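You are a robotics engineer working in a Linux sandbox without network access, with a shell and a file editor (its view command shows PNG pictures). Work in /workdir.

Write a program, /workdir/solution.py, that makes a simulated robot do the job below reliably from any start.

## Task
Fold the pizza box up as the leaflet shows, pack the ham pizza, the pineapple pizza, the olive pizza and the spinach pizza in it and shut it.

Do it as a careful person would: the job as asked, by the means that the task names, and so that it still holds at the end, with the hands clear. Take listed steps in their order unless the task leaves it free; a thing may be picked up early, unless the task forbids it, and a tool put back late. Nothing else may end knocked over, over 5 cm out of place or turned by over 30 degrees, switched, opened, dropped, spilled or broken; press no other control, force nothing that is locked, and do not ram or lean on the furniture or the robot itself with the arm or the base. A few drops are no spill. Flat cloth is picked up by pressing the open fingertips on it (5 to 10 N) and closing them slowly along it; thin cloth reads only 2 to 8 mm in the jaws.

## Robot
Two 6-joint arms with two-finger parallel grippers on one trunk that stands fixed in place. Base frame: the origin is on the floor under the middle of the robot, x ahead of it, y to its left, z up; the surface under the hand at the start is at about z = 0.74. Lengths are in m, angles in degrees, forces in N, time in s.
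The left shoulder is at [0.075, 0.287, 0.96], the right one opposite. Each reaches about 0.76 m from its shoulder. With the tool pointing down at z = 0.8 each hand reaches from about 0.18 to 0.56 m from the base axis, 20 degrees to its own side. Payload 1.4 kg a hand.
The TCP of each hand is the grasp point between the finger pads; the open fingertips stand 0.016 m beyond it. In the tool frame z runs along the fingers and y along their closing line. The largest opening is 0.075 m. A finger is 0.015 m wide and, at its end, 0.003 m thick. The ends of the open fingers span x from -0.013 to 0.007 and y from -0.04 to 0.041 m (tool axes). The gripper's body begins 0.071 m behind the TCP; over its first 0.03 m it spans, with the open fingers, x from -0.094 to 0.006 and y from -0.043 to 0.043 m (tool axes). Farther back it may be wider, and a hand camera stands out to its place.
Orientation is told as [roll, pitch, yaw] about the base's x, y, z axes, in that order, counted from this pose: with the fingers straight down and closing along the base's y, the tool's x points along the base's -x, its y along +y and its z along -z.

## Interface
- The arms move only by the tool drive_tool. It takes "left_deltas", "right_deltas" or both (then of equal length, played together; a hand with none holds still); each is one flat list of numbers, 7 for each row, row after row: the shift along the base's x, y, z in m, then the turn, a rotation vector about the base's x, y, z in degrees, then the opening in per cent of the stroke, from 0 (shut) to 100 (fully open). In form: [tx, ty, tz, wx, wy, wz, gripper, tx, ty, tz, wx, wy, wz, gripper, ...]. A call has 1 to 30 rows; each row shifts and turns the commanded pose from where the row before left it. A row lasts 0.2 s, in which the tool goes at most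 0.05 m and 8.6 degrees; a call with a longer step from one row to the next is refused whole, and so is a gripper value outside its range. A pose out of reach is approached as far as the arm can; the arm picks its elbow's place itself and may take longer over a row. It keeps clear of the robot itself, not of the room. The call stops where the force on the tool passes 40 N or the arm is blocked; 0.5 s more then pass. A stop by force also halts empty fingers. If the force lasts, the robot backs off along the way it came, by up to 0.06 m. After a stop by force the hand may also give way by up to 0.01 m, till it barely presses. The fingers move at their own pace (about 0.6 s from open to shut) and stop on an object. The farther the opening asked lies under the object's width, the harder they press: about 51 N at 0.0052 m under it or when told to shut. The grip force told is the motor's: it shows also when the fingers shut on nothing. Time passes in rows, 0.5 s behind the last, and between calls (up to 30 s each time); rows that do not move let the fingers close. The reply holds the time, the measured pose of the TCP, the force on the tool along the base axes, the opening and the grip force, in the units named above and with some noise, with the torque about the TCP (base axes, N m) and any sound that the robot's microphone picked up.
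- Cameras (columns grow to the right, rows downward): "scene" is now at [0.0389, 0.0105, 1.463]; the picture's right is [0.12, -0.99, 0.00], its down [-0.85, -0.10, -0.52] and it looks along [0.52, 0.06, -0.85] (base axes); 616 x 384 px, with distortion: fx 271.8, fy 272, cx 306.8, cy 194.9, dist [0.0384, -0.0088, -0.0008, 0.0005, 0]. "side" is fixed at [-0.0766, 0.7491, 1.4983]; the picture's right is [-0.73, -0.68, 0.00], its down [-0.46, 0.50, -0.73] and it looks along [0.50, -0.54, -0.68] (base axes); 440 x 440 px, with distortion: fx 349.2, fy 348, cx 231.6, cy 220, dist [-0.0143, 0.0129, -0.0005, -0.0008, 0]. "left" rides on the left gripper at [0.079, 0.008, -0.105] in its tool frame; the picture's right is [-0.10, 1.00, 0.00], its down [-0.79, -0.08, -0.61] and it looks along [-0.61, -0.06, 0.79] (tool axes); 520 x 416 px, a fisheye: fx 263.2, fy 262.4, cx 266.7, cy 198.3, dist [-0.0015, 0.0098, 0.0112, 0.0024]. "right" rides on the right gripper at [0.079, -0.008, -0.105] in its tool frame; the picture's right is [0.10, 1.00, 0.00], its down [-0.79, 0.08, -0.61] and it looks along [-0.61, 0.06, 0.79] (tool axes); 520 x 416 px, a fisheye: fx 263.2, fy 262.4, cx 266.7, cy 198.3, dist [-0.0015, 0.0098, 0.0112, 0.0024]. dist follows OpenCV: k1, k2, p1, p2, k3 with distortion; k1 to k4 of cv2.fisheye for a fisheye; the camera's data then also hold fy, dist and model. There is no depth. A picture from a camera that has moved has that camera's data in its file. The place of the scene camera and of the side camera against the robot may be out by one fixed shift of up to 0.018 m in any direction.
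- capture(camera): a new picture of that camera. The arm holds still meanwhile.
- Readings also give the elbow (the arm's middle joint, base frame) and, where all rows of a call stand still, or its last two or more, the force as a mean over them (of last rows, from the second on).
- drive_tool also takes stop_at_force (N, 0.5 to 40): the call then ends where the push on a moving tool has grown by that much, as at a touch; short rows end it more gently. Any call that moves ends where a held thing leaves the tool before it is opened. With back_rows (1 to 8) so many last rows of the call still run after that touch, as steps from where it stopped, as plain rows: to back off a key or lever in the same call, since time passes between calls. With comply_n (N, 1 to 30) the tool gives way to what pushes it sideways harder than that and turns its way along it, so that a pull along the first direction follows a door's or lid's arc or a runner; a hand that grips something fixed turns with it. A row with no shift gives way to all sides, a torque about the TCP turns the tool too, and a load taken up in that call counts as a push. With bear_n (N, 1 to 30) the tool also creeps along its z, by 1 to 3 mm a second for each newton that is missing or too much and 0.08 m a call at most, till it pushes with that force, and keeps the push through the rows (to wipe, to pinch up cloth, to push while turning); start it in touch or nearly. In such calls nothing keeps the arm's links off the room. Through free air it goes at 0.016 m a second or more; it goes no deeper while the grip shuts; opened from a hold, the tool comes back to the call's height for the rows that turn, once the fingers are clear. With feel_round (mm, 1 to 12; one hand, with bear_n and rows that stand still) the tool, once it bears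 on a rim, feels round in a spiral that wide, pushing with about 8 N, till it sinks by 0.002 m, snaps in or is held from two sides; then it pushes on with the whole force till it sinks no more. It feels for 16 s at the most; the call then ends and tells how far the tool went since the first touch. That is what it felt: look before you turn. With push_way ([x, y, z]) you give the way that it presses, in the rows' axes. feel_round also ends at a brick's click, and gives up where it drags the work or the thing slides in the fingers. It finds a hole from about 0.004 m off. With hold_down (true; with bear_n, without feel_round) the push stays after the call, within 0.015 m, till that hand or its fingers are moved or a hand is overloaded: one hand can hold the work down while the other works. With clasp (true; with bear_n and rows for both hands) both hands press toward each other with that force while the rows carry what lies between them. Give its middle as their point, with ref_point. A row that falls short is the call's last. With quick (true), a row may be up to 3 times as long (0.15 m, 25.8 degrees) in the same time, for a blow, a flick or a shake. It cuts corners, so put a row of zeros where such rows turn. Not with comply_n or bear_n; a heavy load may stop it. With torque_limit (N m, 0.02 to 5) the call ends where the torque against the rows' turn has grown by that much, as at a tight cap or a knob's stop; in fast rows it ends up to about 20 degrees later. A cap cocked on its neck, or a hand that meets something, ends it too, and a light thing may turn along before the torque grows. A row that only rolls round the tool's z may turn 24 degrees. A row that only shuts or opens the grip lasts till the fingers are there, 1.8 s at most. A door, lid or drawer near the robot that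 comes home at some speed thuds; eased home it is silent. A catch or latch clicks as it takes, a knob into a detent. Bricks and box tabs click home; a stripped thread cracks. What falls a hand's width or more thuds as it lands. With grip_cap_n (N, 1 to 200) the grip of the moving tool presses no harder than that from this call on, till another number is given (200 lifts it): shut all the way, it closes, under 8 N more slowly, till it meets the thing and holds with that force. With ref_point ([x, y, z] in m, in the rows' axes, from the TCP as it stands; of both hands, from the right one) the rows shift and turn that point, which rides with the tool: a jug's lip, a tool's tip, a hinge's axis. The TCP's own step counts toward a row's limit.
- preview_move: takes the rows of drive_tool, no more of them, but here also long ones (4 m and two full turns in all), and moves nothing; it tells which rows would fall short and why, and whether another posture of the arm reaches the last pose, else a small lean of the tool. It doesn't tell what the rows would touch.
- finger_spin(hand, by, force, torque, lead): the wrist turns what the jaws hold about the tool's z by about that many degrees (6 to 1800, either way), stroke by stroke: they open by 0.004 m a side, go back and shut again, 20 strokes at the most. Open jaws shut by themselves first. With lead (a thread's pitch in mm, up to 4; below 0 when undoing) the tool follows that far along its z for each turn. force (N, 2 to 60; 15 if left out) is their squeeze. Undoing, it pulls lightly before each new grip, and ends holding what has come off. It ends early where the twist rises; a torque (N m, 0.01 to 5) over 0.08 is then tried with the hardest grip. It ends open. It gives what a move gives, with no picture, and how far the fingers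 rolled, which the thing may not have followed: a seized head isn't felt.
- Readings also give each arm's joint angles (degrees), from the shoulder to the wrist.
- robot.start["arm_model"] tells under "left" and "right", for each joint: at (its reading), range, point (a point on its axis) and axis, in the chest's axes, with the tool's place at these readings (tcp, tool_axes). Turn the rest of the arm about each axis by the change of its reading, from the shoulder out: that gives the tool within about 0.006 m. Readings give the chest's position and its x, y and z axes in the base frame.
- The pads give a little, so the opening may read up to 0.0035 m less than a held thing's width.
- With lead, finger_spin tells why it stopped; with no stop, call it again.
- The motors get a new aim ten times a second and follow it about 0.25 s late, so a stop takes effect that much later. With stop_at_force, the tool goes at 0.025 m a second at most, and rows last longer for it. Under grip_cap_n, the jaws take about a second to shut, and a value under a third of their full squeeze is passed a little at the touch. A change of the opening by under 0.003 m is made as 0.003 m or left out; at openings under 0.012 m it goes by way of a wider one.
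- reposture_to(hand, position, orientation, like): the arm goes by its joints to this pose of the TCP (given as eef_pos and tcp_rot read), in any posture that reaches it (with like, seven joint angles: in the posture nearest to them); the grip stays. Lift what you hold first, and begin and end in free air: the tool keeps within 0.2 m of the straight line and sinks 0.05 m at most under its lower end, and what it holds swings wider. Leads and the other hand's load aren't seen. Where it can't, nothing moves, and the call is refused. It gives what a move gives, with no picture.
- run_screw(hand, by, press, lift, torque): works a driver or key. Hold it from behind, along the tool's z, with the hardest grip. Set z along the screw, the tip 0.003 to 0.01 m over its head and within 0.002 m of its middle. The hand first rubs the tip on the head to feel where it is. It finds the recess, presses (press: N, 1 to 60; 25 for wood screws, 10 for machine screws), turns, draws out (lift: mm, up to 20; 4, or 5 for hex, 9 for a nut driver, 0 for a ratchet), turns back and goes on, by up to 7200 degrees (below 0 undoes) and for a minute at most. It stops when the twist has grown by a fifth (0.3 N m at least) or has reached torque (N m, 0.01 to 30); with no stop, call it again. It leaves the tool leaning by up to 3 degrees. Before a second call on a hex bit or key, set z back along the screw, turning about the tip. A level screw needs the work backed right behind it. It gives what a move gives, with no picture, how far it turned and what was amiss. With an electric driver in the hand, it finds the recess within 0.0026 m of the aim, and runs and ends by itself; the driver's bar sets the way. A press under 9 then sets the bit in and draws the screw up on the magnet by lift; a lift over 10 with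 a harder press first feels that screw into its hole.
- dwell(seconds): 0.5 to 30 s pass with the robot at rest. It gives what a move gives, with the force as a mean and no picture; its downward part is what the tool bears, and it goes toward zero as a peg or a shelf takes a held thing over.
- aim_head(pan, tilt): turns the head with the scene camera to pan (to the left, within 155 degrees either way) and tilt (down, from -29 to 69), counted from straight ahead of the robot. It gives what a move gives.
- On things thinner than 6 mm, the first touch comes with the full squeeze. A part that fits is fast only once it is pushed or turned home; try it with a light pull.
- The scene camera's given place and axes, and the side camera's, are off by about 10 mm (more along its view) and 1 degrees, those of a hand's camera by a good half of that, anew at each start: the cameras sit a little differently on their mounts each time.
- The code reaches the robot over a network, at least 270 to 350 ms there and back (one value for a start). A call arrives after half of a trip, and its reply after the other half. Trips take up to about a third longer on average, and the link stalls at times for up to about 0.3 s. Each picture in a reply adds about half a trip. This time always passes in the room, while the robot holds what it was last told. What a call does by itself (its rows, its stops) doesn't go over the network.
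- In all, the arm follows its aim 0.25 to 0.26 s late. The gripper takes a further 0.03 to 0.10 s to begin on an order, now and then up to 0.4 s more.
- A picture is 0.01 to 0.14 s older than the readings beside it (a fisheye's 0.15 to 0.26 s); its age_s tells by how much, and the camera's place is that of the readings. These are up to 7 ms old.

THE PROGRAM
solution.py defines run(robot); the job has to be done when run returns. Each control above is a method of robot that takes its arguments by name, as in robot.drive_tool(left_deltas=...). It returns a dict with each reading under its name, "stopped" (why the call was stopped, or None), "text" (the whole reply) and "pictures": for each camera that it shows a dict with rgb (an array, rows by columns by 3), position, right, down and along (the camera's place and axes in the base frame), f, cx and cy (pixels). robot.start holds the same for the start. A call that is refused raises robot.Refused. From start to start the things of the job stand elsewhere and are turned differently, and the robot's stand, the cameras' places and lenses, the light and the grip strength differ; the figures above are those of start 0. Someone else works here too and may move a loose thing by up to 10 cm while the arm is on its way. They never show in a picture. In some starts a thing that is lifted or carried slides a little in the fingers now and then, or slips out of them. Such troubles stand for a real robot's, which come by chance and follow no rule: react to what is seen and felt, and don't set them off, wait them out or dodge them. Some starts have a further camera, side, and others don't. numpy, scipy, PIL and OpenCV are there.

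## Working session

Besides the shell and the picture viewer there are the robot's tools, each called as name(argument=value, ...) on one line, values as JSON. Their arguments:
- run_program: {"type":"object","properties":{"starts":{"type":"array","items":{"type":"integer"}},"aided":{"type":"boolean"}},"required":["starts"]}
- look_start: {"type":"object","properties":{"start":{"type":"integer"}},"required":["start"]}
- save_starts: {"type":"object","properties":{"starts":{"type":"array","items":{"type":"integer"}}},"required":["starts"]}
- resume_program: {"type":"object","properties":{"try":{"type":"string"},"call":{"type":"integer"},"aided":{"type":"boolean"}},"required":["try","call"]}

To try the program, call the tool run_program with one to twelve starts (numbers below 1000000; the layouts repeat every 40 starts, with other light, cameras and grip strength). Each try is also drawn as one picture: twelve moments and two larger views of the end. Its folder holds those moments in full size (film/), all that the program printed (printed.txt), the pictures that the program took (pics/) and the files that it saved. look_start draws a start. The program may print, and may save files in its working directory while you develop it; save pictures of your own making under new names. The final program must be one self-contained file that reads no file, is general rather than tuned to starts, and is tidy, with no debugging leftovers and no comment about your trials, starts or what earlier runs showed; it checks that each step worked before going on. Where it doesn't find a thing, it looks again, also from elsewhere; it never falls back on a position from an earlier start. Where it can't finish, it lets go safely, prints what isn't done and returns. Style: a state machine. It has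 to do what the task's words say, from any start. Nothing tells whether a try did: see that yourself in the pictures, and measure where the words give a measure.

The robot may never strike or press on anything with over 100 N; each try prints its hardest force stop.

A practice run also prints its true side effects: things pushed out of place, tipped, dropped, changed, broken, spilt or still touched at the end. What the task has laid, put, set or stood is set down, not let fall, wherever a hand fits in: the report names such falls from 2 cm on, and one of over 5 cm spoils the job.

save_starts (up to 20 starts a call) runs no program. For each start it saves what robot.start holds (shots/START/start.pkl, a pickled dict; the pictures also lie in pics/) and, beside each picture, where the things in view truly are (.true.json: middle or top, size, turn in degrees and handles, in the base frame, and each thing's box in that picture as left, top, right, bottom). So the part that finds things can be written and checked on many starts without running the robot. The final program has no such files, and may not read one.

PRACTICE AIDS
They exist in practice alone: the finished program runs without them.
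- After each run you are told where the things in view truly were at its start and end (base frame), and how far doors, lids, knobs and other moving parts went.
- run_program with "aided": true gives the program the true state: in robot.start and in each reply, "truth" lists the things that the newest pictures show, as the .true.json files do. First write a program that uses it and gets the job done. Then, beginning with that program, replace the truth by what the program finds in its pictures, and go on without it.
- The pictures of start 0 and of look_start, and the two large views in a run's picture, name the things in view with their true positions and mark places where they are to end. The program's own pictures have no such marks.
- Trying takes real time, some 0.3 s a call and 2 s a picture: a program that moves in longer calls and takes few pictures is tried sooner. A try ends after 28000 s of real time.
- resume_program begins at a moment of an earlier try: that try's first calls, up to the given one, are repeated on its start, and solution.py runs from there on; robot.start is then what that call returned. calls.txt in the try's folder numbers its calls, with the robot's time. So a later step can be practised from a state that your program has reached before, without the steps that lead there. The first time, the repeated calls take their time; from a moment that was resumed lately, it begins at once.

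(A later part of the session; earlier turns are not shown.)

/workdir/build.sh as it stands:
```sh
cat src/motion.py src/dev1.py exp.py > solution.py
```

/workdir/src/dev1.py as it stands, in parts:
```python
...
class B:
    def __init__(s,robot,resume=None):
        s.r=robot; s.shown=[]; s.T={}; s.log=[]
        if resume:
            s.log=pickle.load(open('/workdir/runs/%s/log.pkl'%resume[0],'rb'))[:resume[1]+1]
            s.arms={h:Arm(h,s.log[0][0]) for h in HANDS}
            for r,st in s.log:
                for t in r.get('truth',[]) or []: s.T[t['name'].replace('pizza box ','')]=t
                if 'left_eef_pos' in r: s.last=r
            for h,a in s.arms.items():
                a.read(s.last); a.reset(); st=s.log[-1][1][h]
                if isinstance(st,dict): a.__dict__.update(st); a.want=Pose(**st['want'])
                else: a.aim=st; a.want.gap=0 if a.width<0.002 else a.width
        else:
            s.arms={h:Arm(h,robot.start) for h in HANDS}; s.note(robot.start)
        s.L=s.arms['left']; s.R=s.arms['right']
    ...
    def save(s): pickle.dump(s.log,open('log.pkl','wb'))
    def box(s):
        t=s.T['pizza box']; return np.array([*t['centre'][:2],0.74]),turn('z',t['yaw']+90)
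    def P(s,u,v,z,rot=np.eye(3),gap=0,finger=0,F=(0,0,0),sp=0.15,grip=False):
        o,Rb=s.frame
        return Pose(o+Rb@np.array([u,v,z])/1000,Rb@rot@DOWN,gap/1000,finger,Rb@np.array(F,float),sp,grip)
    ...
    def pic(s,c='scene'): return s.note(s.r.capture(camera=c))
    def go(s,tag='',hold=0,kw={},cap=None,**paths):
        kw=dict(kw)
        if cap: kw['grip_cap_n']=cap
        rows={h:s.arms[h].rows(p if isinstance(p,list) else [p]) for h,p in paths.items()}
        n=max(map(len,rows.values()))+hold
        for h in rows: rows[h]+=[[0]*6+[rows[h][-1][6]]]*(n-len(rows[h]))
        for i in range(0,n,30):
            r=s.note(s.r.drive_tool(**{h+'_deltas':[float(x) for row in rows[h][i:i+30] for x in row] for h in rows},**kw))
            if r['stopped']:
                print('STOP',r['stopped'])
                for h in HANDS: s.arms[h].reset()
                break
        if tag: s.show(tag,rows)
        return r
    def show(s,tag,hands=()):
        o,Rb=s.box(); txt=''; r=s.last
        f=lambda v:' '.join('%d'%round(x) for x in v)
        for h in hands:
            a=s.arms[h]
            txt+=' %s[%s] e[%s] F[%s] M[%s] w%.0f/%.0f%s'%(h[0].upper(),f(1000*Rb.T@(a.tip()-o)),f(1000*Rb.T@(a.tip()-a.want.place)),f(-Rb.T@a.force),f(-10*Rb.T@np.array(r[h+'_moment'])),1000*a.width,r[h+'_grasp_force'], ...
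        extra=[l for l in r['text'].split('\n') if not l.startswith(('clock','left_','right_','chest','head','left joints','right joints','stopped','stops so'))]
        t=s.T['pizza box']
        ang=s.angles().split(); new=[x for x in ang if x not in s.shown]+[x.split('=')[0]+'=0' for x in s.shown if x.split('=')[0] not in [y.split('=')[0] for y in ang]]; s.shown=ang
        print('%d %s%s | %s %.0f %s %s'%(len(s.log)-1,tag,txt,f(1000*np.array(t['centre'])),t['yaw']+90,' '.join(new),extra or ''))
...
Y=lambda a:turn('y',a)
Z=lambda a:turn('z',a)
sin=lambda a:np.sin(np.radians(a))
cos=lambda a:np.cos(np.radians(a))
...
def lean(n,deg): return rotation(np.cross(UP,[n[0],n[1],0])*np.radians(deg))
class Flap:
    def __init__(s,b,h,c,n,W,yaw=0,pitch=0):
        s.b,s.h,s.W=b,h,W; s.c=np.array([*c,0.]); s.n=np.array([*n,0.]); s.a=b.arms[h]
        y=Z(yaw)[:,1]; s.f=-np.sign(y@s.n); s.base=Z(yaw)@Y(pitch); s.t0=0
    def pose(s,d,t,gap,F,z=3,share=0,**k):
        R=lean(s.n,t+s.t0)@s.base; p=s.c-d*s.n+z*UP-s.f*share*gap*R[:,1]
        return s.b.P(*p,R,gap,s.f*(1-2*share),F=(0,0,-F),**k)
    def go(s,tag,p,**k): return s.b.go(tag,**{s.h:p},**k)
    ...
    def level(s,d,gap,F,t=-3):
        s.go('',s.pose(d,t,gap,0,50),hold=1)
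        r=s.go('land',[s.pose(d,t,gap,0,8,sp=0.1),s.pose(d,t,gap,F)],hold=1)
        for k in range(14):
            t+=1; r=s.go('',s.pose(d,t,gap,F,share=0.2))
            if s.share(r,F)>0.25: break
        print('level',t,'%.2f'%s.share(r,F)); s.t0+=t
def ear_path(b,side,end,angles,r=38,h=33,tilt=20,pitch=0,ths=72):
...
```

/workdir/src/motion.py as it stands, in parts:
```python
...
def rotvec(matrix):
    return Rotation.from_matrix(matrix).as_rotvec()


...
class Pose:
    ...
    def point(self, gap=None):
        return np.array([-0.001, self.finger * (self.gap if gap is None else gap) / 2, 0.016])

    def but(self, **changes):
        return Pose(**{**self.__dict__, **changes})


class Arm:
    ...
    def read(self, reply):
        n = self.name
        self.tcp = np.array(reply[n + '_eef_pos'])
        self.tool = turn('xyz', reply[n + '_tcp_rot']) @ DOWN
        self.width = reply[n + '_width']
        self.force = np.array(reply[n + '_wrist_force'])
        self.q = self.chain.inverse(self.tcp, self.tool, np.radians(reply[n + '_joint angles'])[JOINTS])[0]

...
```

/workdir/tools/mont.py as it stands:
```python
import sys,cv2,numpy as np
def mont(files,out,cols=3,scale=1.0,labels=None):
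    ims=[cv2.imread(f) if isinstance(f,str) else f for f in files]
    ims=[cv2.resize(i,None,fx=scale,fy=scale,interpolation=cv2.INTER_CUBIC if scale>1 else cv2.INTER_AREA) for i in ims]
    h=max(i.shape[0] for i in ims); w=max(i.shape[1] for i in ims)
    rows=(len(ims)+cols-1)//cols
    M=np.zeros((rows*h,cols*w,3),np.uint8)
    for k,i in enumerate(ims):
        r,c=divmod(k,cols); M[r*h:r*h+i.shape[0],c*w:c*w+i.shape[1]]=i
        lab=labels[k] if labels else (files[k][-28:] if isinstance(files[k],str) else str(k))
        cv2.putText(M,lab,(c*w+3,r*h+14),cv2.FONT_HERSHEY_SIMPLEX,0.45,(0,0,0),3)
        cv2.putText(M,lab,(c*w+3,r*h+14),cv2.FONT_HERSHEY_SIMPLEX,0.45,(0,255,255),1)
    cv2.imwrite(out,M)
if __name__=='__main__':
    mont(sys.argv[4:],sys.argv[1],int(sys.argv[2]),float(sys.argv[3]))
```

resume_program(try="020_start0", call=49, aided=true)

```text
start 0: the program ran to its end; ended at 166 s after 34 calls; force stops 0; side effects: none; picture: runs/021_start0/film.png
truly, at the start (base frame, m): pizza box middle [0.373, 0.142, 0.741], turned -92.0 degrees; ham pizza middle [0.41, -0.065, 0.759], turned 70.0 degrees; pizza box inside top [0.374, 0.142, 0.743], turned -92.0 degrees; pineapple pizza middle [0.379, -0.15, 0.759], turned 140.0 degrees; olive pizza middle [0.494, -0.096, 0.759], turned -150.0 degrees; spinach pizza middle [0.463, -0.181, 0.759], turned -80.0 degrees; small beech board middle [0.437, -0.123, 0.745], turned 70.0 degrees; pizza box right front ear middle [0.254, 0.028, 0.741], turned to -0.0 degrees (shut 90.0, open 0.0); pizza box front wall middle [0.26, 0.146, 0.741], turned to -0.0 degrees (shut 90.0, open 0.0); pizza box wall top middle [0.232, 0.147, 0.741], turned to -0.0 degrees (shut 90.0, open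 0.0); pizza box inner wall middle [0.205, 0.148, 0.741], turned to 0.0 degrees (shut 90.0, open 0.0); pizza box right side middle [0.369, 0.024, 0.741], turned to 0.0 degrees (shut 90.0, open 0.0); pizza box left front ear middle [0.262, 0.264, 0.741], turned to -0.0 degrees (shut 90.0, open 0.0); pizza box left side middle [0.376, 0.261, 0.741], turned to 0.0 degrees (shut 90.0, open 0.0); napkin middle [0.536, -0.398, 0.759], its own corners [[0.519, -0.476, 0.741], [0.457, -0.378, 0.741], [0.627, -0.301, 0.741], [0.66, -0.479, 0.741]], 32% lying open; pizza box right back ear middle [0.482, 0.021, 0.741], turned to 0.0 degrees (shut 90.0, open 0.0)
truly, at the end (base frame, m): pizza box middle [0.375, 0.141, 0.741], turned -91.0 degrees; ham pizza middle [0.41, -0.067, 0.759], turned 70.0 degrees; pizza box inside top [0.376, 0.141, 0.743], turned -91.0 degrees; pineapple pizza middle [0.379, -0.151, 0.759], turned 140.0 degrees; olive pizza middle [0.494, -0.097, 0.759], turned -150.0 degrees; spinach pizza middle [0.464, -0.182, 0.759], turned -80.0 degrees; small beech board middle [0.437, -0.124, 0.745], turned 70.0 degrees; pizza box left side middle [0.376, 0.246, 0.763], turned to 64.2 degrees (shut 90.0, open 0.0); pizza box right side middle [0.373, 0.036, 0.763], turned to 63.8 degrees (shut 90.0, open 0.0); pizza box right front ear middle [0.281, 0.063, 0.776], turned to 76.4 degrees (shut 90.0, open 0.0); pizza box left back ear middle [0.465, 0.22, 0.775], turned to 81.6 degrees (shut 90.0, open 0.0); pizza box left front ear middle [0.285, 0.221, 0.776], turned to 80.3 degrees (shut 90.0, open 0.0); pizza box right back ear middle [0.462, 0.059, 0.775], turned to 83.7 degrees (shut 90.0, open 0.0); box leaflet middle [0.638, 0.548, 0.873], turned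 -75.0 degrees; pizza box left lid wing middle [0.601, 0.246, 0.742], turned to 0.0 degrees (shut 90.0, open 0.0); pizza box front wall middle [0.261, 0.143, 0.742], turned to 0.0 degrees (shut 90.0, open 0.0)
truly, parts that move: pizza box right front ear turns from 90 (shut) to 0 (open) degrees: -0 at the start, -4.8 to 146.9 on the way, 76.4 at the end; pizza box front wall turns from 90 (shut) to 0 (open) degrees: -0 at the start, -0 to 0.2 on the way, 0 at the end; pizza box wall top turns from 90 (shut) to 0 (open) degrees: -0 at the start, -0 to -0 on the way, 0 at the end; pizza box inner wall turns from 90 (shut) to 0 (open) degrees: 0 at the start, 0 to 0 on the way, -0 at the end; pizza box right side turns from 90 (shut) to 0 (open) degrees: 0 at the start, 0 to 137.5 on the way, 63.8 at the end; pizza box left front ear turns from 90 (shut) to 0 (open) degrees: -0 at the start, -0.6 to 153.8 on the way, 80.3 at the end; pizza box left side turns from 90 (shut) to 0 (open) degrees: 0 at the start, 0 to 92.2 on the way, 64.2 at the end; pizza box right back ear turns from 90 (shut) to 0 (open) degrees: 0 at the start, -4.8 to 160.9 on the way, 83.7 at the end
51 out L[4 203 128] e[5 3 -2] F[7 2 0] M[-1 0 0] w0/38 R[-22 -201 131] e[-1 -1 1] F[6 4 1] M[1 0 0] w0/36 | 375 141 741 -1 ls=73 rs=71 
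54 hold R[-7 -34 2] e[-7 -4 -1] F[-2 1 -15] M[0 0 0] w0/36 | 375 141 741 -1  
56 at L[-122 125 25] e[-3 0 -1] F[-1 -1 -3] M[-1 -1 0] w0/38 | 375 141 741 -1  
57 90 L[-105 71 43] e[-4 3 -1] F[8 -4 -2] M[1 1 0] w0/37 | 375 141 741 -1 lfe=63 ls=92 
58 150 L[-68 75 45] e[-8 1 2] F[7 2 -4] M[-1 1 0] w0/38 | 375 141 741 -1 lfe=154 
59 off L[-71 66 106] e[3 0 0] F[1 -2 3] M[0 1 0] w0/38 | 375 141 741 -1 lfe=80 ls=74 
61 at L[117 129 26] e[0 1 1] F[0 0 -3] M[-1 -1 -1] w0/37 | 375 141 741 -1  
62 90 L[91 73 41] e[0 4 -4] F[-9 -2 2] M[0 0 1] w0/37 | 375 141 741 -1 lbe=106 ls=83 
63 150 L[56 83 38] e[-2 4 -3] F[-7 1 2] M[0 0 -1] w0/38 | 375 141 741 -1 lbe=156 ls=72 
64 off L[73 74 102] e[4 3 -2] F[2 -2 3] M[0 1 1] w0/37 | 375 141 741 -1 lbe=82 ls=64 
68 hold L[-7 34 2] e[-7 4 -1] F[1 -2 -17] M[-1 0 0] w0/38 | 375 141 741 -1  
70 at R[-121 -126 26] e[-2 -1 -1] F[1 -1 -3] M[1 -1 0] w0/36 | 375 141 741 -1  
71 90 R[-98 -68 46] e[3 0 1] F[7 7 -1] M[-1 0 0] w0/36 | 375 141 741 -1 rfe=77 rs=88 
72 150 R[-62 -75 46] e[-1 -1 4] F[8 5 -3] M[0 1 1] w0/36 | 375 141 741 -1 rfe=147 
73 off R[-73 -63 104] e[1 3 -1] F[1 1 4] M[-1 0 -1] w0/36 | 375 141 741 -1 rfe=76 rs=72 
75 at R[118 -129 27] e[1 -1 2] F[-1 -1 -3] M[0 -1 0] w0/36 | 375 141 741 -1  
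76 90 R[91 -65 45] e[0 3 1] F[-10 -7 0] M[0 -1 -1] w0/36 | 375 141 741 -1 rbe=101 rs=83 
77 150 R[55 -86 34] e[-3 -7 -7] F[-8 -6 1] M[0 -1 0] w0/36 | 375 141 741 -1 rbe=161 rs=67 
78 off R[74 -71 102] e[5 0 -1] F[1 2 4] M[-1 1 0] w0/36 | 375 141 741 -1 rbe=84 rs=64 
81 out L[7 251 148] e[7 1 -2] F[7 3 1] M[1 1 -1] w0/38 R[-17 -251 150] e[3 -1 0] F[-6 -3 -1] M[1 1 1] w0/36 | 375 141 741 -1  
83 end | 375 141 741 -1
```

```bash
cd /workdir && ls runs/021_start0/pics | grep png; python3 - <<'EOF'
import sys; sys.path.insert(0,'tools')
from mont import *
import glob
f=sorted(glob.glob('runs/021_start0/pics/*.png'))
a=cv2.imread([x for x in f if 'scene' in x][-1])[110:310,170:420]; b=cv2.imread([x for x in f if 'side' in x][-1])[120:340,120:370]
mont([a,b],'tmp/m.png',2,2.5)
EOF
```

```text
072_scene.png
090_scene.png
107_scene.png
109_scene.png
110_side.png
```

View /workdir/tmp/m.png

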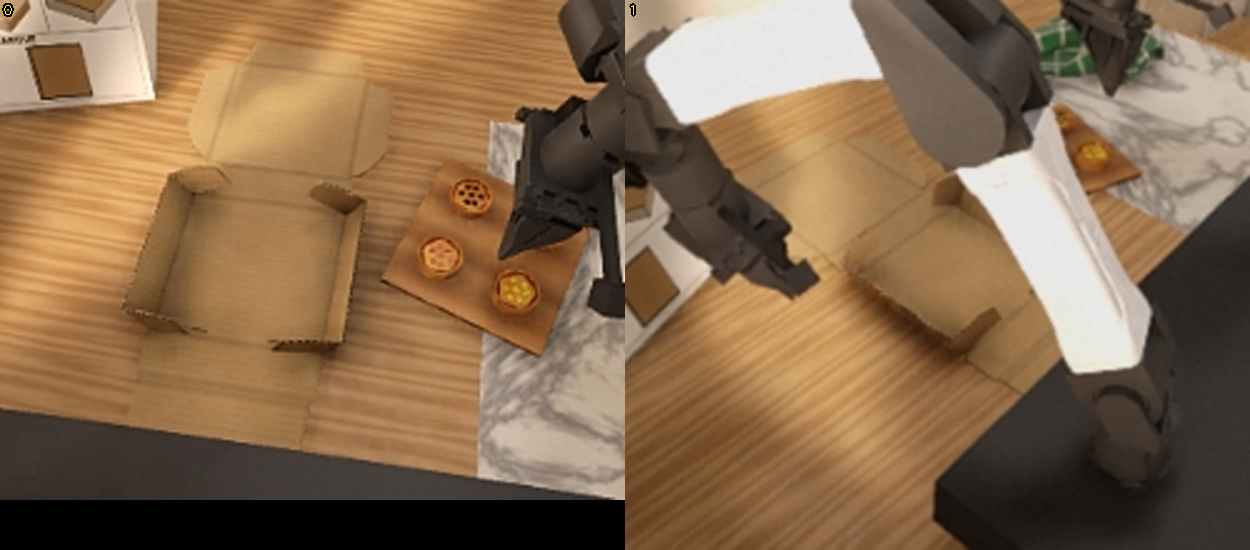

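```bash
cd /workdir && cat > exp.py <<'EOF'
def chain(h1,h2,h3,r):
    d=lambda a:np.array([-cos(a),0,sin(a)])
    return np.array([-89,0,1.5])+48*d(h1)+7*d(h1+h2)+r*d(h1+h2+h3), np.array([sin(h1+h2+h3),0,cos(h1+h2+h3)])
def run(robot):
    b=B(robot,('021_start0',83)); b.frame=b.box(); P=b.P
    f=Flap(b,'left',(-141,0),(-1,0),48,yaw=-90); F=27; d=15
    b.go('',left=f.pose(d-30,-10,71,0,z=130))
    f.level(d,71,F)
    f.go('shut',f.pose(d,0,48+d,F,share=0.2,grip=True),cap=18,hold=3)
    w=1000*f.a.width
    f.go('roll',f.pose(d,-32,w-3,F,grip=True),cap=18)
    f.go('off',[f.pose(d,-15,70,5),f.pose(d,-5,75,0,z=12)],hold=1,cap=200)
    R=lambda t:lean((-1,0),t+f.t0)@Z(-90)
    hold=lambda z,F=0:P(30,-30,z,lean((0,-1),28),F=(0,0,-F))
    b.go('hold',right=[hold(100),hold(8),hold(3,18)],left=P(-197,0,12,R(4),60,-1),hold=1)
    b.pic('left')
    b.go('low',left=P(-197,0,1,R(4),60,-1,sp=0.05),hold=1)
    b.go('touch',left=P(-188,0,1,R(4),60,-1,F=(8,0,0),sp=0.05),hold=1)
    for hs,dep,N in (((15,8,8),8,8),((30,12,10),10,6),((45,16,12),14,2),((60,22,16),16,0)):
        p,t=chain(*hs,45)
        r=np.array([-cos(sum(hs)),0,sin(sum(hs))])
        b.go('lift%d'%hs[0],left=P(*(p-[0,0,dep]),R(4 if hs[0]<40 else 12),60,-1,F=-N*r+2*t,sp=0.06))
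    b.pic()
    b.save()
EOF
sh build.sh
```

```text
(no output)
```

resume_program(try="021_start0", call=83, aided=true)

```text
start 0: the program ran to its end; ended at 194 s after 16 calls; force stops 0; side effects: pizza box is still touched; pizza box right back ear is still touched; picture: runs/022_start0/film.png
truly, at the start (base frame, m): pizza box middle [0.373, 0.142, 0.741], turned -92.0 degrees; ham pizza middle [0.41, -0.065, 0.759], turned 70.0 degrees; pizza box inside top [0.374, 0.142, 0.743], turned -92.0 degrees; pineapple pizza middle [0.379, -0.15, 0.759], turned 140.0 degrees; olive pizza middle [0.494, -0.096, 0.759], turned -150.0 degrees; spinach pizza middle [0.463, -0.181, 0.759], turned -80.0 degrees; small beech board middle [0.437, -0.123, 0.745], turned 70.0 degrees; pizza box right front ear middle [0.254, 0.028, 0.741], turned to -0.0 degrees (shut 90.0, open 0.0); pizza box front wall middle [0.26, 0.146, 0.741], turned to -0.0 degrees (shut 90.0, open 0.0); pizza box wall top middle [0.232, 0.147, 0.741], turned to -0.0 degrees (shut 90.0, open 0.0); pizza box inner wall middle [0.205, 0.148, 0.741], turned to 0.0 degrees (shut 90.0, open 0.0); pizza box right side middle [0.369, 0.024, 0.741], turned to 0.0 degrees (shut 90.0, open 0.0); pizza box left front ear middle [0.262, 0.264, 0.741], turned to -0.0 degrees (shut 90.0, open 0.0); pizza box left side middle [0.376, 0.261, 0.741], turned to 0.0 degrees (shut 90.0, open 0.0); napkin middle [0.536, -0.398, 0.759], its own corners [[0.519, -0.476, 0.741], [0.457, -0.378, 0.741], [0.627, -0.301, 0.741], [0.66, -0.479, 0.741]], 32% lying open; pizza box right back ear middle [0.482, 0.021, 0.741], turned to 0.0 degrees (shut 90.0, open 0.0)
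truly, at the end (base frame, m): pizza box middle [0.374, 0.138, 0.741], turned -91.0 degrees; ham pizza middle [0.41, -0.067, 0.759], turned 70.0 degrees; pizza box inside top [0.376, 0.138, 0.743], turned -91.0 degrees; pineapple pizza middle [0.379, -0.151, 0.759], turned 140.0 degrees; olive pizza middle [0.494, -0.097, 0.759], turned -150.0 degrees; spinach pizza middle [0.464, -0.182, 0.759], turned -80.0 degrees; pizza box right back ear middle [0.469, 0.064, 0.769], turned to 67.8 degrees (shut 90.0, open 0.0); pizza box right side middle [0.372, 0.041, 0.765], turned to 82.2 degrees (shut 90.0, open 0.0); pizza box back wall middle [0.487, 0.137, 0.741], turned to 0.2 degrees (shut 90.0, open 0.0); pizza box left back ear middle [0.465, 0.217, 0.775], turned to 81.6 degrees (shut 90.0, open 0.0); pizza box left side middle [0.376, 0.243, 0.763], turned to 64.2 degrees (shut 90.0, open 0.0); pizza box right front ear middle [0.28, 0.071, 0.769], turned to 76.3 degrees (shut 90.0, open 0.0); pizza box front wall middle [0.261, 0.14, 0.742], turned to 0.0 degrees (shut 90.0, open 0.0); pizza box left front ear middle [0.285, 0.218, 0.776], turned to 80.2 degrees (shut 90.0, open 0.0); pizza box wall top middle [0.233, 0.141, 0.742], turned to 0.0 degrees (shut 90.0, open 0.0); pizza box lid middle [0.595, 0.135, 0.742], turned to -0.1 degrees (shut 90.0, open 0.0)
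truly, parts that move: pizza box right front ear turns from 90 (shut) to 0 (open) degrees: -0 at the start, -4.8 to 146.9 on the way, 76.3 at the end; pizza box front wall turns from 90 (shut) to 0 (open) degrees: -0 at the start, -0 to 0.1 on the way, 0 at the end; pizza box wall top turns from 90 (shut) to 0 (open) degrees: -0 at the start, -0 to -0 on the way, 0 at the end; pizza box inner wall turns from 90 (shut) to 0 (open) degrees: 0 at the start, 0 to 0 on the way, -0 at the end; pizza box right side turns from 90 (shut) to 0 (open) degrees: 0 at the start, 0 to 137.5 on the way, 82.2 at the end; pizza box left front ear turns from 90 (shut) to 0 (open) degrees: -0 at the start, -0.6 to 153.8 on the way, 80.2 at the end; pizza box left side turns from 90 (shut) to 0 (open) degrees: 0 at the start, 0 to 92.2 on the way, 64.2 at the end; pizza box right back ear turns from 90 (shut) to 0 (open) degrees: 0 at the start, -4.8 to 160.9 on the way, 67.8 at the end
86 land L[-151 -1 114] e[-25 -1 111] F[0 0 -3] M[0 -1 0] w71/0 | 375 141 741 -1 lbe=82 lfe=80 ls=64 rbe=84 rfe=76 rs=64 ["left hand out of reach, approached as far as the arm can: row 1 (row 1: the arm would meet the robot's body; short by 0.013 m and 0.0 degrees)"]
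level -2 0.55
88 shut L[-158 -4 114] e[-20 -4 110] F[5 -4 1] M[0 -1 -1] w53/0 | 375 141 741 -1  
89 roll L[-70 -35 84] e[56 -35 81] F[4 -2 1] M[-1 1 0] w25/0 | 375 141 741 -1  
90 off L[-115 -10 150] e[11 -10 138] F[-5 3 -1] M[0 -1 1] w73/0 | 375 141 741 -1  
91 hold R[38 -23 -1] e[7 4 -4] F[-1 -2 -20] M[4 4 -2] w0/35 L[-183 -7 149] e[13 -10 137] F[-4 4 -1] M[0 -1 0] w60/0 | 374 138 741 -1 rbe=68 rs=82 
93 low L[-187 -1 136] e[9 -4 135] F[-2 0 -2] M[0 -1 0] w60/0 | 374 138 741 -1  
94 touch L[-135 -23 136] e[52 -26 135] F[4 -3 1] M[0 -1 -1] w60/0 | 374 138 741 -1  ['left hand out of reach, approached as far as the arm can: row 2 (row 2: the arm would meet the other arm; short by 0.005 m and 1.0 degrees)']
95 lift15 L[-119 -31 167] e[60 -34 136] F[1 0 3] M[1 0 -1] w60/0 | 374 138 741 -1  
96 lift30 L[-115 -21 191] e[48 -24 136] F[3 -2 3] M[0 1 -1] w60/0 | 374 138 741 -1  
97 lift45 L[-116 -12 204] e[23 -15 133] F[-3 2 1] M[1 0 0] w60/0 | 374 138 741 -1  
98 lift60 L[-86 -7 213] e[20 -10 134] F[5 -3 2] M[0 1 -1] w60/0 | 374 138 741 -1
```

```bash
cd /workdir && python3 - <<'EOF'
s=open('src/dev1.py').read()
s=s.replace("""            if r['stopped']:
                print('STOP',r['stopped'])""","""            if r['stopped'] or 'out of reach' in r['text']:
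                print('STOP',r['stopped'],[l for l in r['text'].split('\\n') if 'out of reach' in l]); s.save()
                if s.strict: s.show(tag,rows); raise SystemExit""").replace("s.shown=[];","s.shown=[]; s.strict=True;")
s=s.replace("'stops so')","'stops so')) and 'out of reach' not in (l")
open('src/dev1.py','w').write(s)
EOF
grep -n "extra=" src/dev1.py
cat > exp.py <<'EOF'
def run(robot):
    b=B(robot,('021_start0',83)); b.frame=b.box(); P=b.P
    for side in (0,28):
      for t in (-10,0,12):
        R=lean((-1,0),t)@lean((0,1),side)@Z(-90)
        for z in (3,30,60,130):
            p=P(-100,30,z,R,75,0); tcp=p.place-p.tool@p.point()
            d=np.r_[tcp-b.L.aim[0],np.degrees(rotvec(p.tool@b.L.aim[1].T)),100]
            rows=list(d)+[-0.005,0,0,0,0,0,100]*29
            txt=robot.preview_move(left_deltas=[float(x) for x in rows])['text']
            import re
            m=re.search(r'rows? (\d+)',txt); print(side,t,z,'tip x min %.3f'%(p.place[0]-0.005*(int(m.group(1))-2)) if m else '', txt[:150] if z==3 and t==0 else '')
EOF
sh build.sh
```

```text
58:        extra=[l for l in r['text'].split('\n') if not l.startswith(('clock','left_','right_','chest','head','left joints','right joints','stopped','stops so')) and 'out of reach' not in (l)]
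```

resume_program(try="021_start0", call=83, aided=true)

```text
start 0: the program ran to its end; ended at 176 s after 24 calls; force stops 0; side effects: none; picture: runs/023_start0/film.png
truly, at the start (base frame, m): pizza box middle [0.373, 0.142, 0.741], turned -92.0 degrees; ham pizza middle [0.41, -0.065, 0.759], turned 70.0 degrees; pizza box inside top [0.374, 0.142, 0.743], turned -92.0 degrees; pineapple pizza middle [0.379, -0.15, 0.759], turned 140.0 degrees; olive pizza middle [0.494, -0.096, 0.759], turned -150.0 degrees; spinach pizza middle [0.463, -0.181, 0.759], turned -80.0 degrees; small beech board middle [0.437, -0.123, 0.745], turned 70.0 degrees; pizza box right front ear middle [0.254, 0.028, 0.741], turned to -0.0 degrees (shut 90.0, open 0.0); pizza box front wall middle [0.26, 0.146, 0.741], turned to -0.0 degrees (shut 90.0, open 0.0); pizza box wall top middle [0.232, 0.147, 0.741], turned to -0.0 degrees (shut 90.0, open 0.0); pizza box inner wall middle [0.205, 0.148, 0.741], turned to 0.0 degrees (shut 90.0, open 0.0); pizza box right side middle [0.369, 0.024, 0.741], turned to 0.0 degrees (shut 90.0, open 0.0); pizza box left front ear middle [0.262, 0.264, 0.741], turned to -0.0 degrees (shut 90.0, open 0.0); pizza box left side middle [0.376, 0.261, 0.741], turned to 0.0 degrees (shut 90.0, open 0.0); napkin middle [0.536, -0.398, 0.759], its own corners [[0.519, -0.476, 0.741], [0.457, -0.378, 0.741], [0.627, -0.301, 0.741], [0.66, -0.479, 0.741]], 32% lying open; pizza box right back ear middle [0.482, 0.021, 0.741], turned to 0.0 degrees (shut 90.0, open 0.0)
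truly, at the end (base frame, m): pizza box middle [0.375, 0.141, 0.741], turned -91.0 degrees; ham pizza middle [0.41, -0.067, 0.759], turned 70.0 degrees; pizza box inside top [0.376, 0.141, 0.743], turned -91.0 degrees; pineapple pizza middle [0.379, -0.151, 0.759], turned 140.0 degrees; olive pizza middle [0.494, -0.097, 0.759], turned -150.0 degrees; spinach pizza middle [0.464, -0.182, 0.759], turned -80.0 degrees; small beech board middle [0.437, -0.124, 0.745], turned 70.0 degrees; pizza box left side middle [0.376, 0.246, 0.763], turned to 64.2 degrees (shut 90.0, open 0.0); pizza box right side middle [0.373, 0.036, 0.763], turned to 63.8 degrees (shut 90.0, open 0.0); pizza box right front ear middle [0.281, 0.063, 0.776], turned to 76.4 degrees (shut 90.0, open 0.0); pizza box left back ear middle [0.465, 0.22, 0.775], turned to 81.6 degrees (shut 90.0, open 0.0); pizza box left front ear middle [0.285, 0.221, 0.776], turned to 80.3 degrees (shut 90.0, open 0.0); pizza box right back ear middle [0.462, 0.059, 0.775], turned to 83.7 degrees (shut 90.0, open 0.0); box leaflet middle [0.638, 0.548, 0.873], turned -75.0 degrees; pizza box left lid wing middle [0.601, 0.246, 0.742], turned to 0.0 degrees (shut 90.0, open 0.0); pizza box front wall middle [0.261, 0.143, 0.742], turned to 0.0 degrees (shut 90.0, open 0.0)
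truly, parts that move: pizza box right front ear turns from 90 (shut) to 0 (open) degrees: -0 at the start, -0 to 76.4 on the way, 76.4 at the end; pizza box front wall turns from 90 (shut) to 0 (open) degrees: -0 at the start, -0 to -0 on the way, 0 at the end; pizza box wall top turns from 90 (shut) to 0 (open) degrees: -0 at the start, -0 to -0 on the way, -0 at the end; pizza box inner wall turns from 90 (shut) to 0 (open) degrees: 0 at the start, 0 to 0 on the way, 0 at the end; pizza box right side turns from 90 (shut) to 0 (open) degrees: 0 at the start, 0 to 63.8 on the way, 63.8 at the end; pizza box left front ear turns from 90 (shut) to 0 (open) degrees: -0 at the start, -0 to 80.3 on the way, 80.3 at the end; pizza box left side turns from 90 (shut) to 0 (open) degrees: 0 at the start, 0 to 64.2 on the way, 64.2 at the end; pizza box right back ear turns from 90 (shut) to 0 (open) degrees: 0 at the start, 0 to 83.7 on the way, 83.7 at the end
0 -10 3 tip x min 0.191 
0 -10 30 tip x min 0.186 
0 -10 60 tip x min 0.171 
0 -10 130  
0 0 3 tip x min 0.211 left hand would fall short: row 15, 16, 17, 18, 19, 20, 21, 22, 23, 24, 25, 26, 27, 28, 29, 30 (row 15: the arm would meet the robot's body; short by 
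0 0 30 tip x min 0.206 
0 0 60 tip x min 0.181 
0 0 130  
0 12 3 tip x min 0.226 
0 12 30 tip x min 0.226 
0 12 60 tip x min 0.201 
0 12 130 tip x min 0.136 
28 -10 3 tip x min 0.186 
28 -10 30 tip x min 0.186 
28 -10 60 tip x min 0.176 
28 -10 130  
28 0 3 tip x min 0.206 left hand would fall short: row 16, 17, 18, 19, 20, 21, 22, 23, 24, 25, 26, 27, 28, 29, 30 (row 16: the arm would meet the robot's body; short by 0.00
28 0 30 tip x min 0.201 
28 0 60 tip x min 0.186 
28 0 130  
28 12 3 tip x min 0.231 
28 12 30 tip x min 0.221 
28 12 60 tip x min 0.211 
28 12 130 tip x min 0.141
```

```bash
cd /workdir
cat > exp.py <<'EOF'
def chain(h1,h2,h3,r):
    d=lambda a:np.array([-cos(a),0,sin(a)])
    return np.array([-89,0,1.5])+48*d(h1)+7*d(h1+h2)+r*d(h1+h2+h3), np.array([sin(h1+h2+h3),0,cos(h1+h2+h3)])
def run(robot):
    b=B(robot,('021_start0',52)); b.frame=b.box(); P=b.P
    for side,w,o in ((1,'left','right'),(-1,'right','left')):
        hold=lambda z,F=0:P(0,-side*30,z,lean((0,-side),25),F=(0,0,-F))
        b.go('',**{o:hold(100),w:P(0,side*170,110,lean((0,side),20))})
        b.go('',**{o:[hold(8),hold(3,12)]},hold=1)
        for end in (-1,1):
            E=lambda a:ear_path(b,side,end,a,pitch=-15 if end>0 else 0)
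            p=E([-20])[0]
            b.go('',**{w:[p.but(place=p.place+[0,0,0.05],speed=0.15),p]},hold=1)
            b.go('150',**{w:E([0,30,60,90,120,145 if end<0 else 135])},hold=1)
            ps=[p.but(push=np.zeros(3),speed=0.12) for p in E([110,80,55])]
            b.go('off',**{w:ps+[ps[-1].but(place=ps[-1].place+[0,0,0.06])]})
        b.go('',**{o:[hold(3),hold(100)],w:P(0,side*170,110,lean((0,side),20))})
    b.pic()
    b.go('',left=[P(0,0,100),P(0,0,8),P(0,0,3,F=(0,0,-10))],hold=1)
    b.go('drag',left=[P(0,0,3,F=(4,0,-10)),P(22,0,3,F=(4,0,-10),sp=0.05)],hold=1)
    b.go('up',left=[P(22,0,3),P(22,0,100)])
    b.frame=b.box()
    f=Flap(b,'left',(-141,25),(-1,0),48,yaw=-90,pitch=-25); F=27; d=15
    b.go('',left=f.pose(d+40,-10,71,0,z=100))
    f.level(d,71,F)
    f.go('shut',f.pose(d,0,48+d,F,share=0.2,grip=True),cap=18,hold=3)
    w=1000*f.a.width
    f.go('roll',f.pose(d,-32,w-3,F,grip=True),cap=18)
    f.go('off',[f.pose(d,-15,70,5),f.pose(d,-5,75,0,z=12)],hold=1,cap=200)
    R=lambda t:lean((-1,0),t+f.t0)@f.base
    hold=lambda z,F=0:P(5,-35,z,lean((0,-1),28),F=(0,0,-F))
    b.go('hold',right=[hold(100),hold(8),hold(3,18)],left=P(-197,25,12,R(4),60,-1),hold=1)
    b.pic('left')
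    b.go('low',left=P(-197,25,1,R(4),60,-1,sp=0.05),hold=1)
    b.go('touch',left=P(-188,25,1,R(4),60,-1,F=(8,0,0),sp=0.05),hold=1)
    for hs,dep,N in (((15,8,8),8,8),((30,12,10),10,6),((45,16,12),14,2),((60,22,16),16,0)):
        p,t=chain(*hs,45)
        r=np.array([-cos(sum(hs)),0,sin(sum(hs))])
        b.go('lift%d'%hs[0],left=P(*(p+[0,25,-dep]),R(4 if hs[0]<40 else 12),60,-1,F=-N*r+2*t,sp=0.06))
    b.pic()
    b.save()
EOF
sh build.sh
```

```text
(no output)
```

resume_program(try="021_start0", call=52, aided=true)

```text
start 0: the program ran to its end; ended at 171 s after 25 calls; force stops 0; side effects: pizza box front is still touched; picture: runs/024_start0/film.png
truly, at the start (base frame, m): pizza box middle [0.373, 0.142, 0.741], turned -92.0 degrees; ham pizza middle [0.41, -0.065, 0.759], turned 70.0 degrees; pizza box inside top [0.374, 0.142, 0.743], turned -92.0 degrees; pineapple pizza middle [0.379, -0.15, 0.759], turned 140.0 degrees; olive pizza middle [0.494, -0.096, 0.759], turned -150.0 degrees; spinach pizza middle [0.463, -0.181, 0.759], turned -80.0 degrees; small beech board middle [0.437, -0.123, 0.745], turned 70.0 degrees; pizza box right front ear middle [0.254, 0.028, 0.741], turned to -0.0 degrees (shut 90.0, open 0.0); pizza box front wall middle [0.26, 0.146, 0.741], turned to -0.0 degrees (shut 90.0, open 0.0); pizza box wall top middle [0.232, 0.147, 0.741], turned to -0.0 degrees (shut 90.0, open 0.0); pizza box inner wall middle [0.205, 0.148, 0.741], turned to 0.0 degrees (shut 90.0, open 0.0); pizza box right side middle [0.369, 0.024, 0.741], turned to 0.0 degrees (shut 90.0, open 0.0); pizza box left front ear middle [0.262, 0.264, 0.741], turned to -0.0 degrees (shut 90.0, open 0.0); pizza box left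 side middle [0.376, 0.261, 0.741], turned to 0.0 degrees (shut 90.0, open 0.0); napkin middle [0.536, -0.398, 0.759], its own corners [[0.519, -0.476, 0.741], [0.457, -0.378, 0.741], [0.627, -0.301, 0.741], [0.66, -0.479, 0.741]], 32% lying open; pizza box right back ear middle [0.482, 0.021, 0.741], turned to 0.0 degrees (shut 90.0, open 0.0)
truly, at the end (base frame, m): pizza box middle [0.394, 0.14, 0.742], turned -91.0 degrees; ham pizza middle [0.41, -0.067, 0.759], turned 70.0 degrees; pizza box inside top [0.396, 0.14, 0.743], turned -91.0 degrees; pineapple pizza middle [0.379, -0.151, 0.759], turned 140.0 degrees; olive pizza middle [0.494, -0.097, 0.759], turned -150.0 degrees; spinach pizza middle [0.464, -0.182, 0.759], turned -80.0 degrees; pizza box inner wall middle [0.226, 0.142, 0.742], turned to -0.0 degrees (shut 90.0, open 0.0); pizza box wall top middle [0.253, 0.142, 0.741], turned to 0.5 degrees (shut 90.0, open 0.0); pizza box front wall middle [0.281, 0.142, 0.741], turned to -0.1 degrees (shut 90.0, open 0.0); pizza box left front ear middle [0.302, 0.216, 0.774], turned to 76.6 degrees (shut 90.0, open 0.0); pizza box right side middle [0.392, 0.038, 0.764], turned to 70.2 degrees (shut 90.0, open 0.0); pizza box right front ear middle [0.299, 0.066, 0.774], turned to 74.1 degrees (shut 90.0, open 0.0); small beech board middle [0.437, -0.124, 0.745], turned 70.0 degrees; pizza box right back ear middle [0.484, 0.061, 0.773], turned to 77.5 degrees (shut 90.0, open 0.0); pizza box left side middle [0.395, 0.242, 0.764], turned to 70.6 degrees (shut 90.0, open 0.0); pizza box back wall middle [0.507, 0.138, 0.742], turned to 0.0 degrees (shut 90.0, open 0.0)
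truly, parts that move: pizza box right front ear turns from 90 (shut) to 0 (open) degrees: -0 at the start, -4.8 to 142.7 on the way, 74.1 at the end; pizza box front wall turns from 90 (shut) to 0 (open) degrees: -0 at the start, -0.1 to 0.2 on the way, -0.1 at the end; pizza box wall top turns from 90 (shut) to 0 (open) degrees: -0 at the start, -0 to 0.5 on the way, 0.5 at the end; pizza box inner wall turns from 90 (shut) to 0 (open) degrees: 0 at the start, 0 to 0 on the way, -0 at the end; pizza box right side turns from 90 (shut) to 0 (open) degrees: 0 at the start, 0 to 137.5 on the way, 70.2 at the end; pizza box left front ear turns from 90 (shut) to 0 (open) degrees: -0 at the start, -0.6 to 147.8 on the way, 76.6 at the end; pizza box left side turns from 90 (shut) to 0 (open) degrees: 0 at the start, 0 to 91.3 on the way, 70.6 at the end; pizza box right back ear turns from 90 (shut) to 0 (open) degrees: 0 at the start, -4.8 to 149.7 on the way, 77.5 at the end
56 150 L[-69 73 45] e[-5 2 1] F[7 1 -2] M[0 1 -1] w0/38 | 375 141 741 -1 lfe=148 ls=91 rs=71 
57 off L[-110 82 101] e[11 -1 1] F[1 3 3] M[-1 0 -1] w0/38 | 375 141 741 -1 lfe=77 ls=74 
59 150 L[66 77 41] e[0 4 -2] F[-7 1 0] M[0 -1 -1] w0/38 | 375 141 741 -1 lbe=149 ls=81 
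60 off L[123 81 101] e[8 2 0] F[1 1 2] M[-1 1 -1] w0/38 | 375 141 741 -1 lbe=76 ls=71 
65 150 R[-64 -73 46] e[-1 -2 3] F[8 6 -2] M[0 1 1] w0/36 | 375 141 741 -1 rfe=143 rs=88 
66 off R[-115 -77 100] e[7 7 1] F[0 1 3] M[-1 0 -1] w0/36 | 375 141 741 -1 rfe=74 rs=72 
68 150 R[66 -77 41] e[0 -5 -2] F[-8 -6 0] M[0 -1 0] w0/36 | 375 141 741 -1 rbe=150 rs=77 
69 off R[123 -80 99] e[8 -1 -2] F[2 1 3] M[0 1 1] w0/35 | 375 141 741 -1 rbe=78 rs=70 
73 drag L[2 4 2] e[-1 3 -1] F[11 -2 -11] M[0 0 -1] w0/38 | 394 140 741 -1  
74 up L[11 0 98] e[8 -1 -2] F[1 0 3] M[1 1 0] w0/38 | 394 140 741 -1  
STOP None ["left hand out of reach, approached as far as the arm can: row 5 (row 5: the arm would meet the robot's body; short by 0.013 m and 3.0 degrees)"]
77 land L[-136 29 5] e[-10 4 2] F[3 -3 -14] M[0 4 0] w71/0 | 394 140 742 -1
```

```bash
cd /workdir && cat > exp.py <<'EOF'
def chain(h1,h2,h3,r):
    d=lambda a:np.array([-cos(a),0,sin(a)])
    return np.array([-89,0,1.5])+48*d(h1)+7*d(h1+h2)+r*d(h1+h2+h3), np.array([sin(h1+h2+h3),0,cos(h1+h2+h3)])
def run(robot):
    b=B(robot,('024_start0',74)); b.frame=b.box(); P=b.P
    f=Flap(b,'left',(-141,0),(-1,0),48,yaw=-90,pitch=0); F=23; d=15
    b.go('',left=f.pose(d+40,-10,71,0,z=100))
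    f.level(d,71,F)
    print(b.L.aim[0]-b.L.tcp,np.degrees(rotvec(b.L.aim[1]@b.L.tool.T)))
    f.go('shut',f.pose(d,0,48+d,F,share=0.2,grip=True),cap=16,hold=3)
    w=1000*f.a.width
    f.go('roll',f.pose(d,-32,w-3,F,grip=True),cap=16)
    f.go('off',[f.pose(d,-15,70,5),f.pose(d,-5,75,0,z=12)],hold=1,cap=200)
    R=lambda t:lean((-1,0),t+f.t0)@Z(-90)@Y(-25)
    hold=lambda z,F=0:P(5,-35,z,lean((0,-1),28),F=(0,0,-F))
    b.go('',left=P(-199,20,12,R(4),60,-1))
    b.go('hold',right=[hold(100),hold(8),hold(3,18)],hold=1)
    b.pic('left')
    b.go('low',left=P(-197,20,1,R(4),60,-1,sp=0.05),hold=1)
    b.go('touch',left=P(-188,20,1,R(4),60,-1,F=(8,0,0),sp=0.05),hold=1)
    for hs,dep,N in (((15,8,8),8,8),((30,12,10),10,6),((45,16,12),14,2),((60,22,16),16,0)):
        p,t=chain(*hs,45)
        r=np.array([-cos(sum(hs)),0,sin(sum(hs))])
        b.go('lift%d'%hs[0],left=P(*(p+[0,20,-dep]),R(4 if hs[0]<40 else 12),60,-1,F=-N*r+2*t,sp=0.06))
    b.pic()
    b.save()
EOF
sh build.sh
```

```text
(no output)
```

resume_program(try="024_start0", call=74, aided=true)

```text
start 0: the program ran to its end; ended at 171 s after 3 calls; force stops 0; side effects: pizza box front is still touched; picture: runs/025_start0/film.png
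truly, at the start (base frame, m): pizza box middle [0.373, 0.142, 0.741], turned -92.0 degrees; ham pizza middle [0.41, -0.065, 0.759], turned 70.0 degrees; pizza box inside top [0.374, 0.142, 0.743], turned -92.0 degrees; pineapple pizza middle [0.379, -0.15, 0.759], turned 140.0 degrees; olive pizza middle [0.494, -0.096, 0.759], turned -150.0 degrees; spinach pizza middle [0.463, -0.181, 0.759], turned -80.0 degrees; small beech board middle [0.437, -0.123, 0.745], turned 70.0 degrees; pizza box right front ear middle [0.254, 0.028, 0.741], turned to -0.0 degrees (shut 90.0, open 0.0); pizza box front wall middle [0.26, 0.146, 0.741], turned to -0.0 degrees (shut 90.0, open 0.0); pizza box wall top middle [0.232, 0.147, 0.741], turned to -0.0 degrees (shut 90.0, open 0.0); pizza box inner wall middle [0.205, 0.148, 0.741], turned to 0.0 degrees (shut 90.0, open 0.0); pizza box right side middle [0.369, 0.024, 0.741], turned to 0.0 degrees (shut 90.0, open 0.0); pizza box left front ear middle [0.262, 0.264, 0.741], turned to -0.0 degrees (shut 90.0, open 0.0); pizza box left side middle [0.376, 0.261, 0.741], turned to 0.0 degrees (shut 90.0, open 0.0); napkin middle [0.536, -0.398, 0.759], its own corners [[0.519, -0.476, 0.741], [0.457, -0.378, 0.741], [0.627, -0.301, 0.741], [0.66, -0.479, 0.741]], 32% lying open; pizza box right back ear middle [0.482, 0.021, 0.741], turned to 0.0 degrees (shut 90.0, open 0.0)
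truly, at the end (base frame, m): pizza box middle [0.394, 0.14, 0.741], turned -91.0 degrees; ham pizza middle [0.41, -0.067, 0.759], turned 70.0 degrees; pizza box inside top [0.396, 0.14, 0.743], turned -91.0 degrees; pineapple pizza middle [0.379, -0.151, 0.759], turned 140.0 degrees; olive pizza middle [0.494, -0.097, 0.759], turned -150.0 degrees; spinach pizza middle [0.464, -0.182, 0.759], turned -80.0 degrees; pizza box inner wall middle [0.226, 0.142, 0.741], turned to -0.0 degrees (shut 90.0, open 0.0); pizza box wall top middle [0.253, 0.142, 0.741], turned to 0.1 degrees (shut 90.0, open 0.0); pizza box front wall middle [0.281, 0.142, 0.741], turned to -0.0 degrees (shut 90.0, open 0.0); pizza box left front ear middle [0.302, 0.216, 0.774], turned to 76.6 degrees (shut 90.0, open 0.0); pizza box right front ear middle [0.299, 0.066, 0.774], turned to 74.1 degrees (shut 90.0, open 0.0); pizza box right side middle [0.392, 0.038, 0.764], turned to 70.2 degrees (shut 90.0, open 0.0); small beech board middle [0.437, -0.124, 0.745], turned 70.0 degrees; pizza box right back ear middle [0.484, 0.061, 0.773], turned to 77.5 degrees (shut 90.0, open 0.0); pizza box left side middle [0.395, 0.242, 0.764], turned to 70.6 degrees (shut 90.0, open 0.0); pizza box back wall middle [0.507, 0.138, 0.742], turned to 0.0 degrees (shut 90.0, open 0.0)
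truly, parts that move: pizza box right front ear turns from 90 (shut) to 0 (open) degrees: -0 at the start, -4.8 to 142.7 on the way, 74.1 at the end; pizza box front wall turns from 90 (shut) to 0 (open) degrees: -0 at the start, -0 to 0.2 on the way, -0 at the end; pizza box wall top turns from 90 (shut) to 0 (open) degrees: -0 at the start, -0 to 0.1 on the way, 0.1 at the end; pizza box inner wall turns from 90 (shut) to 0 (open) degrees: 0 at the start, 0 to 0 on the way, -0 at the end; pizza box right side turns from 90 (shut) to 0 (open) degrees: 0 at the start, 0 to 137.5 on the way, 70.2 at the end; pizza box left front ear turns from 90 (shut) to 0 (open) degrees: -0 at the start, -0.6 to 147.8 on the way, 76.6 at the end; pizza box left side turns from 90 (shut) to 0 (open) degrees: 0 at the start, 0 to 91.3 on the way, 70.6 at the end; pizza box right back ear turns from 90 (shut) to 0 (open) degrees: 0 at the start, -4.8 to 149.7 on the way, 77.5 at the end
STOP None ["left hand out of reach, approached as far as the arm can: row 6 (row 6: the arm would meet the robot's body; short by 0.009 m and 1.0 degrees)"]
77 land L[-132 3 2] e[-6 3 -1] F[0 -1 -9] M[0 2 1] w71/0 | 394 140 741 -1 lbe=76 lfe=77 ls=71 rbe=78 rfe=74 rs=70
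```

```bash
cd /workdir && sed -i 's/F=(0,0,-F),\*\*k)/F=-F*(UP+s.slant*s.n),**k)/; s/s.base=Z(yaw)@Y(pitch); s.t0=0/s.base=Z(yaw)@Y(pitch); s.t0=0; s.slant=0/' src/dev1.py && sed -i 's/F=23; d=15/F=23; d=15; f.slant=0.2/' exp.py && sh build.sh
```

```text
(no output)
```

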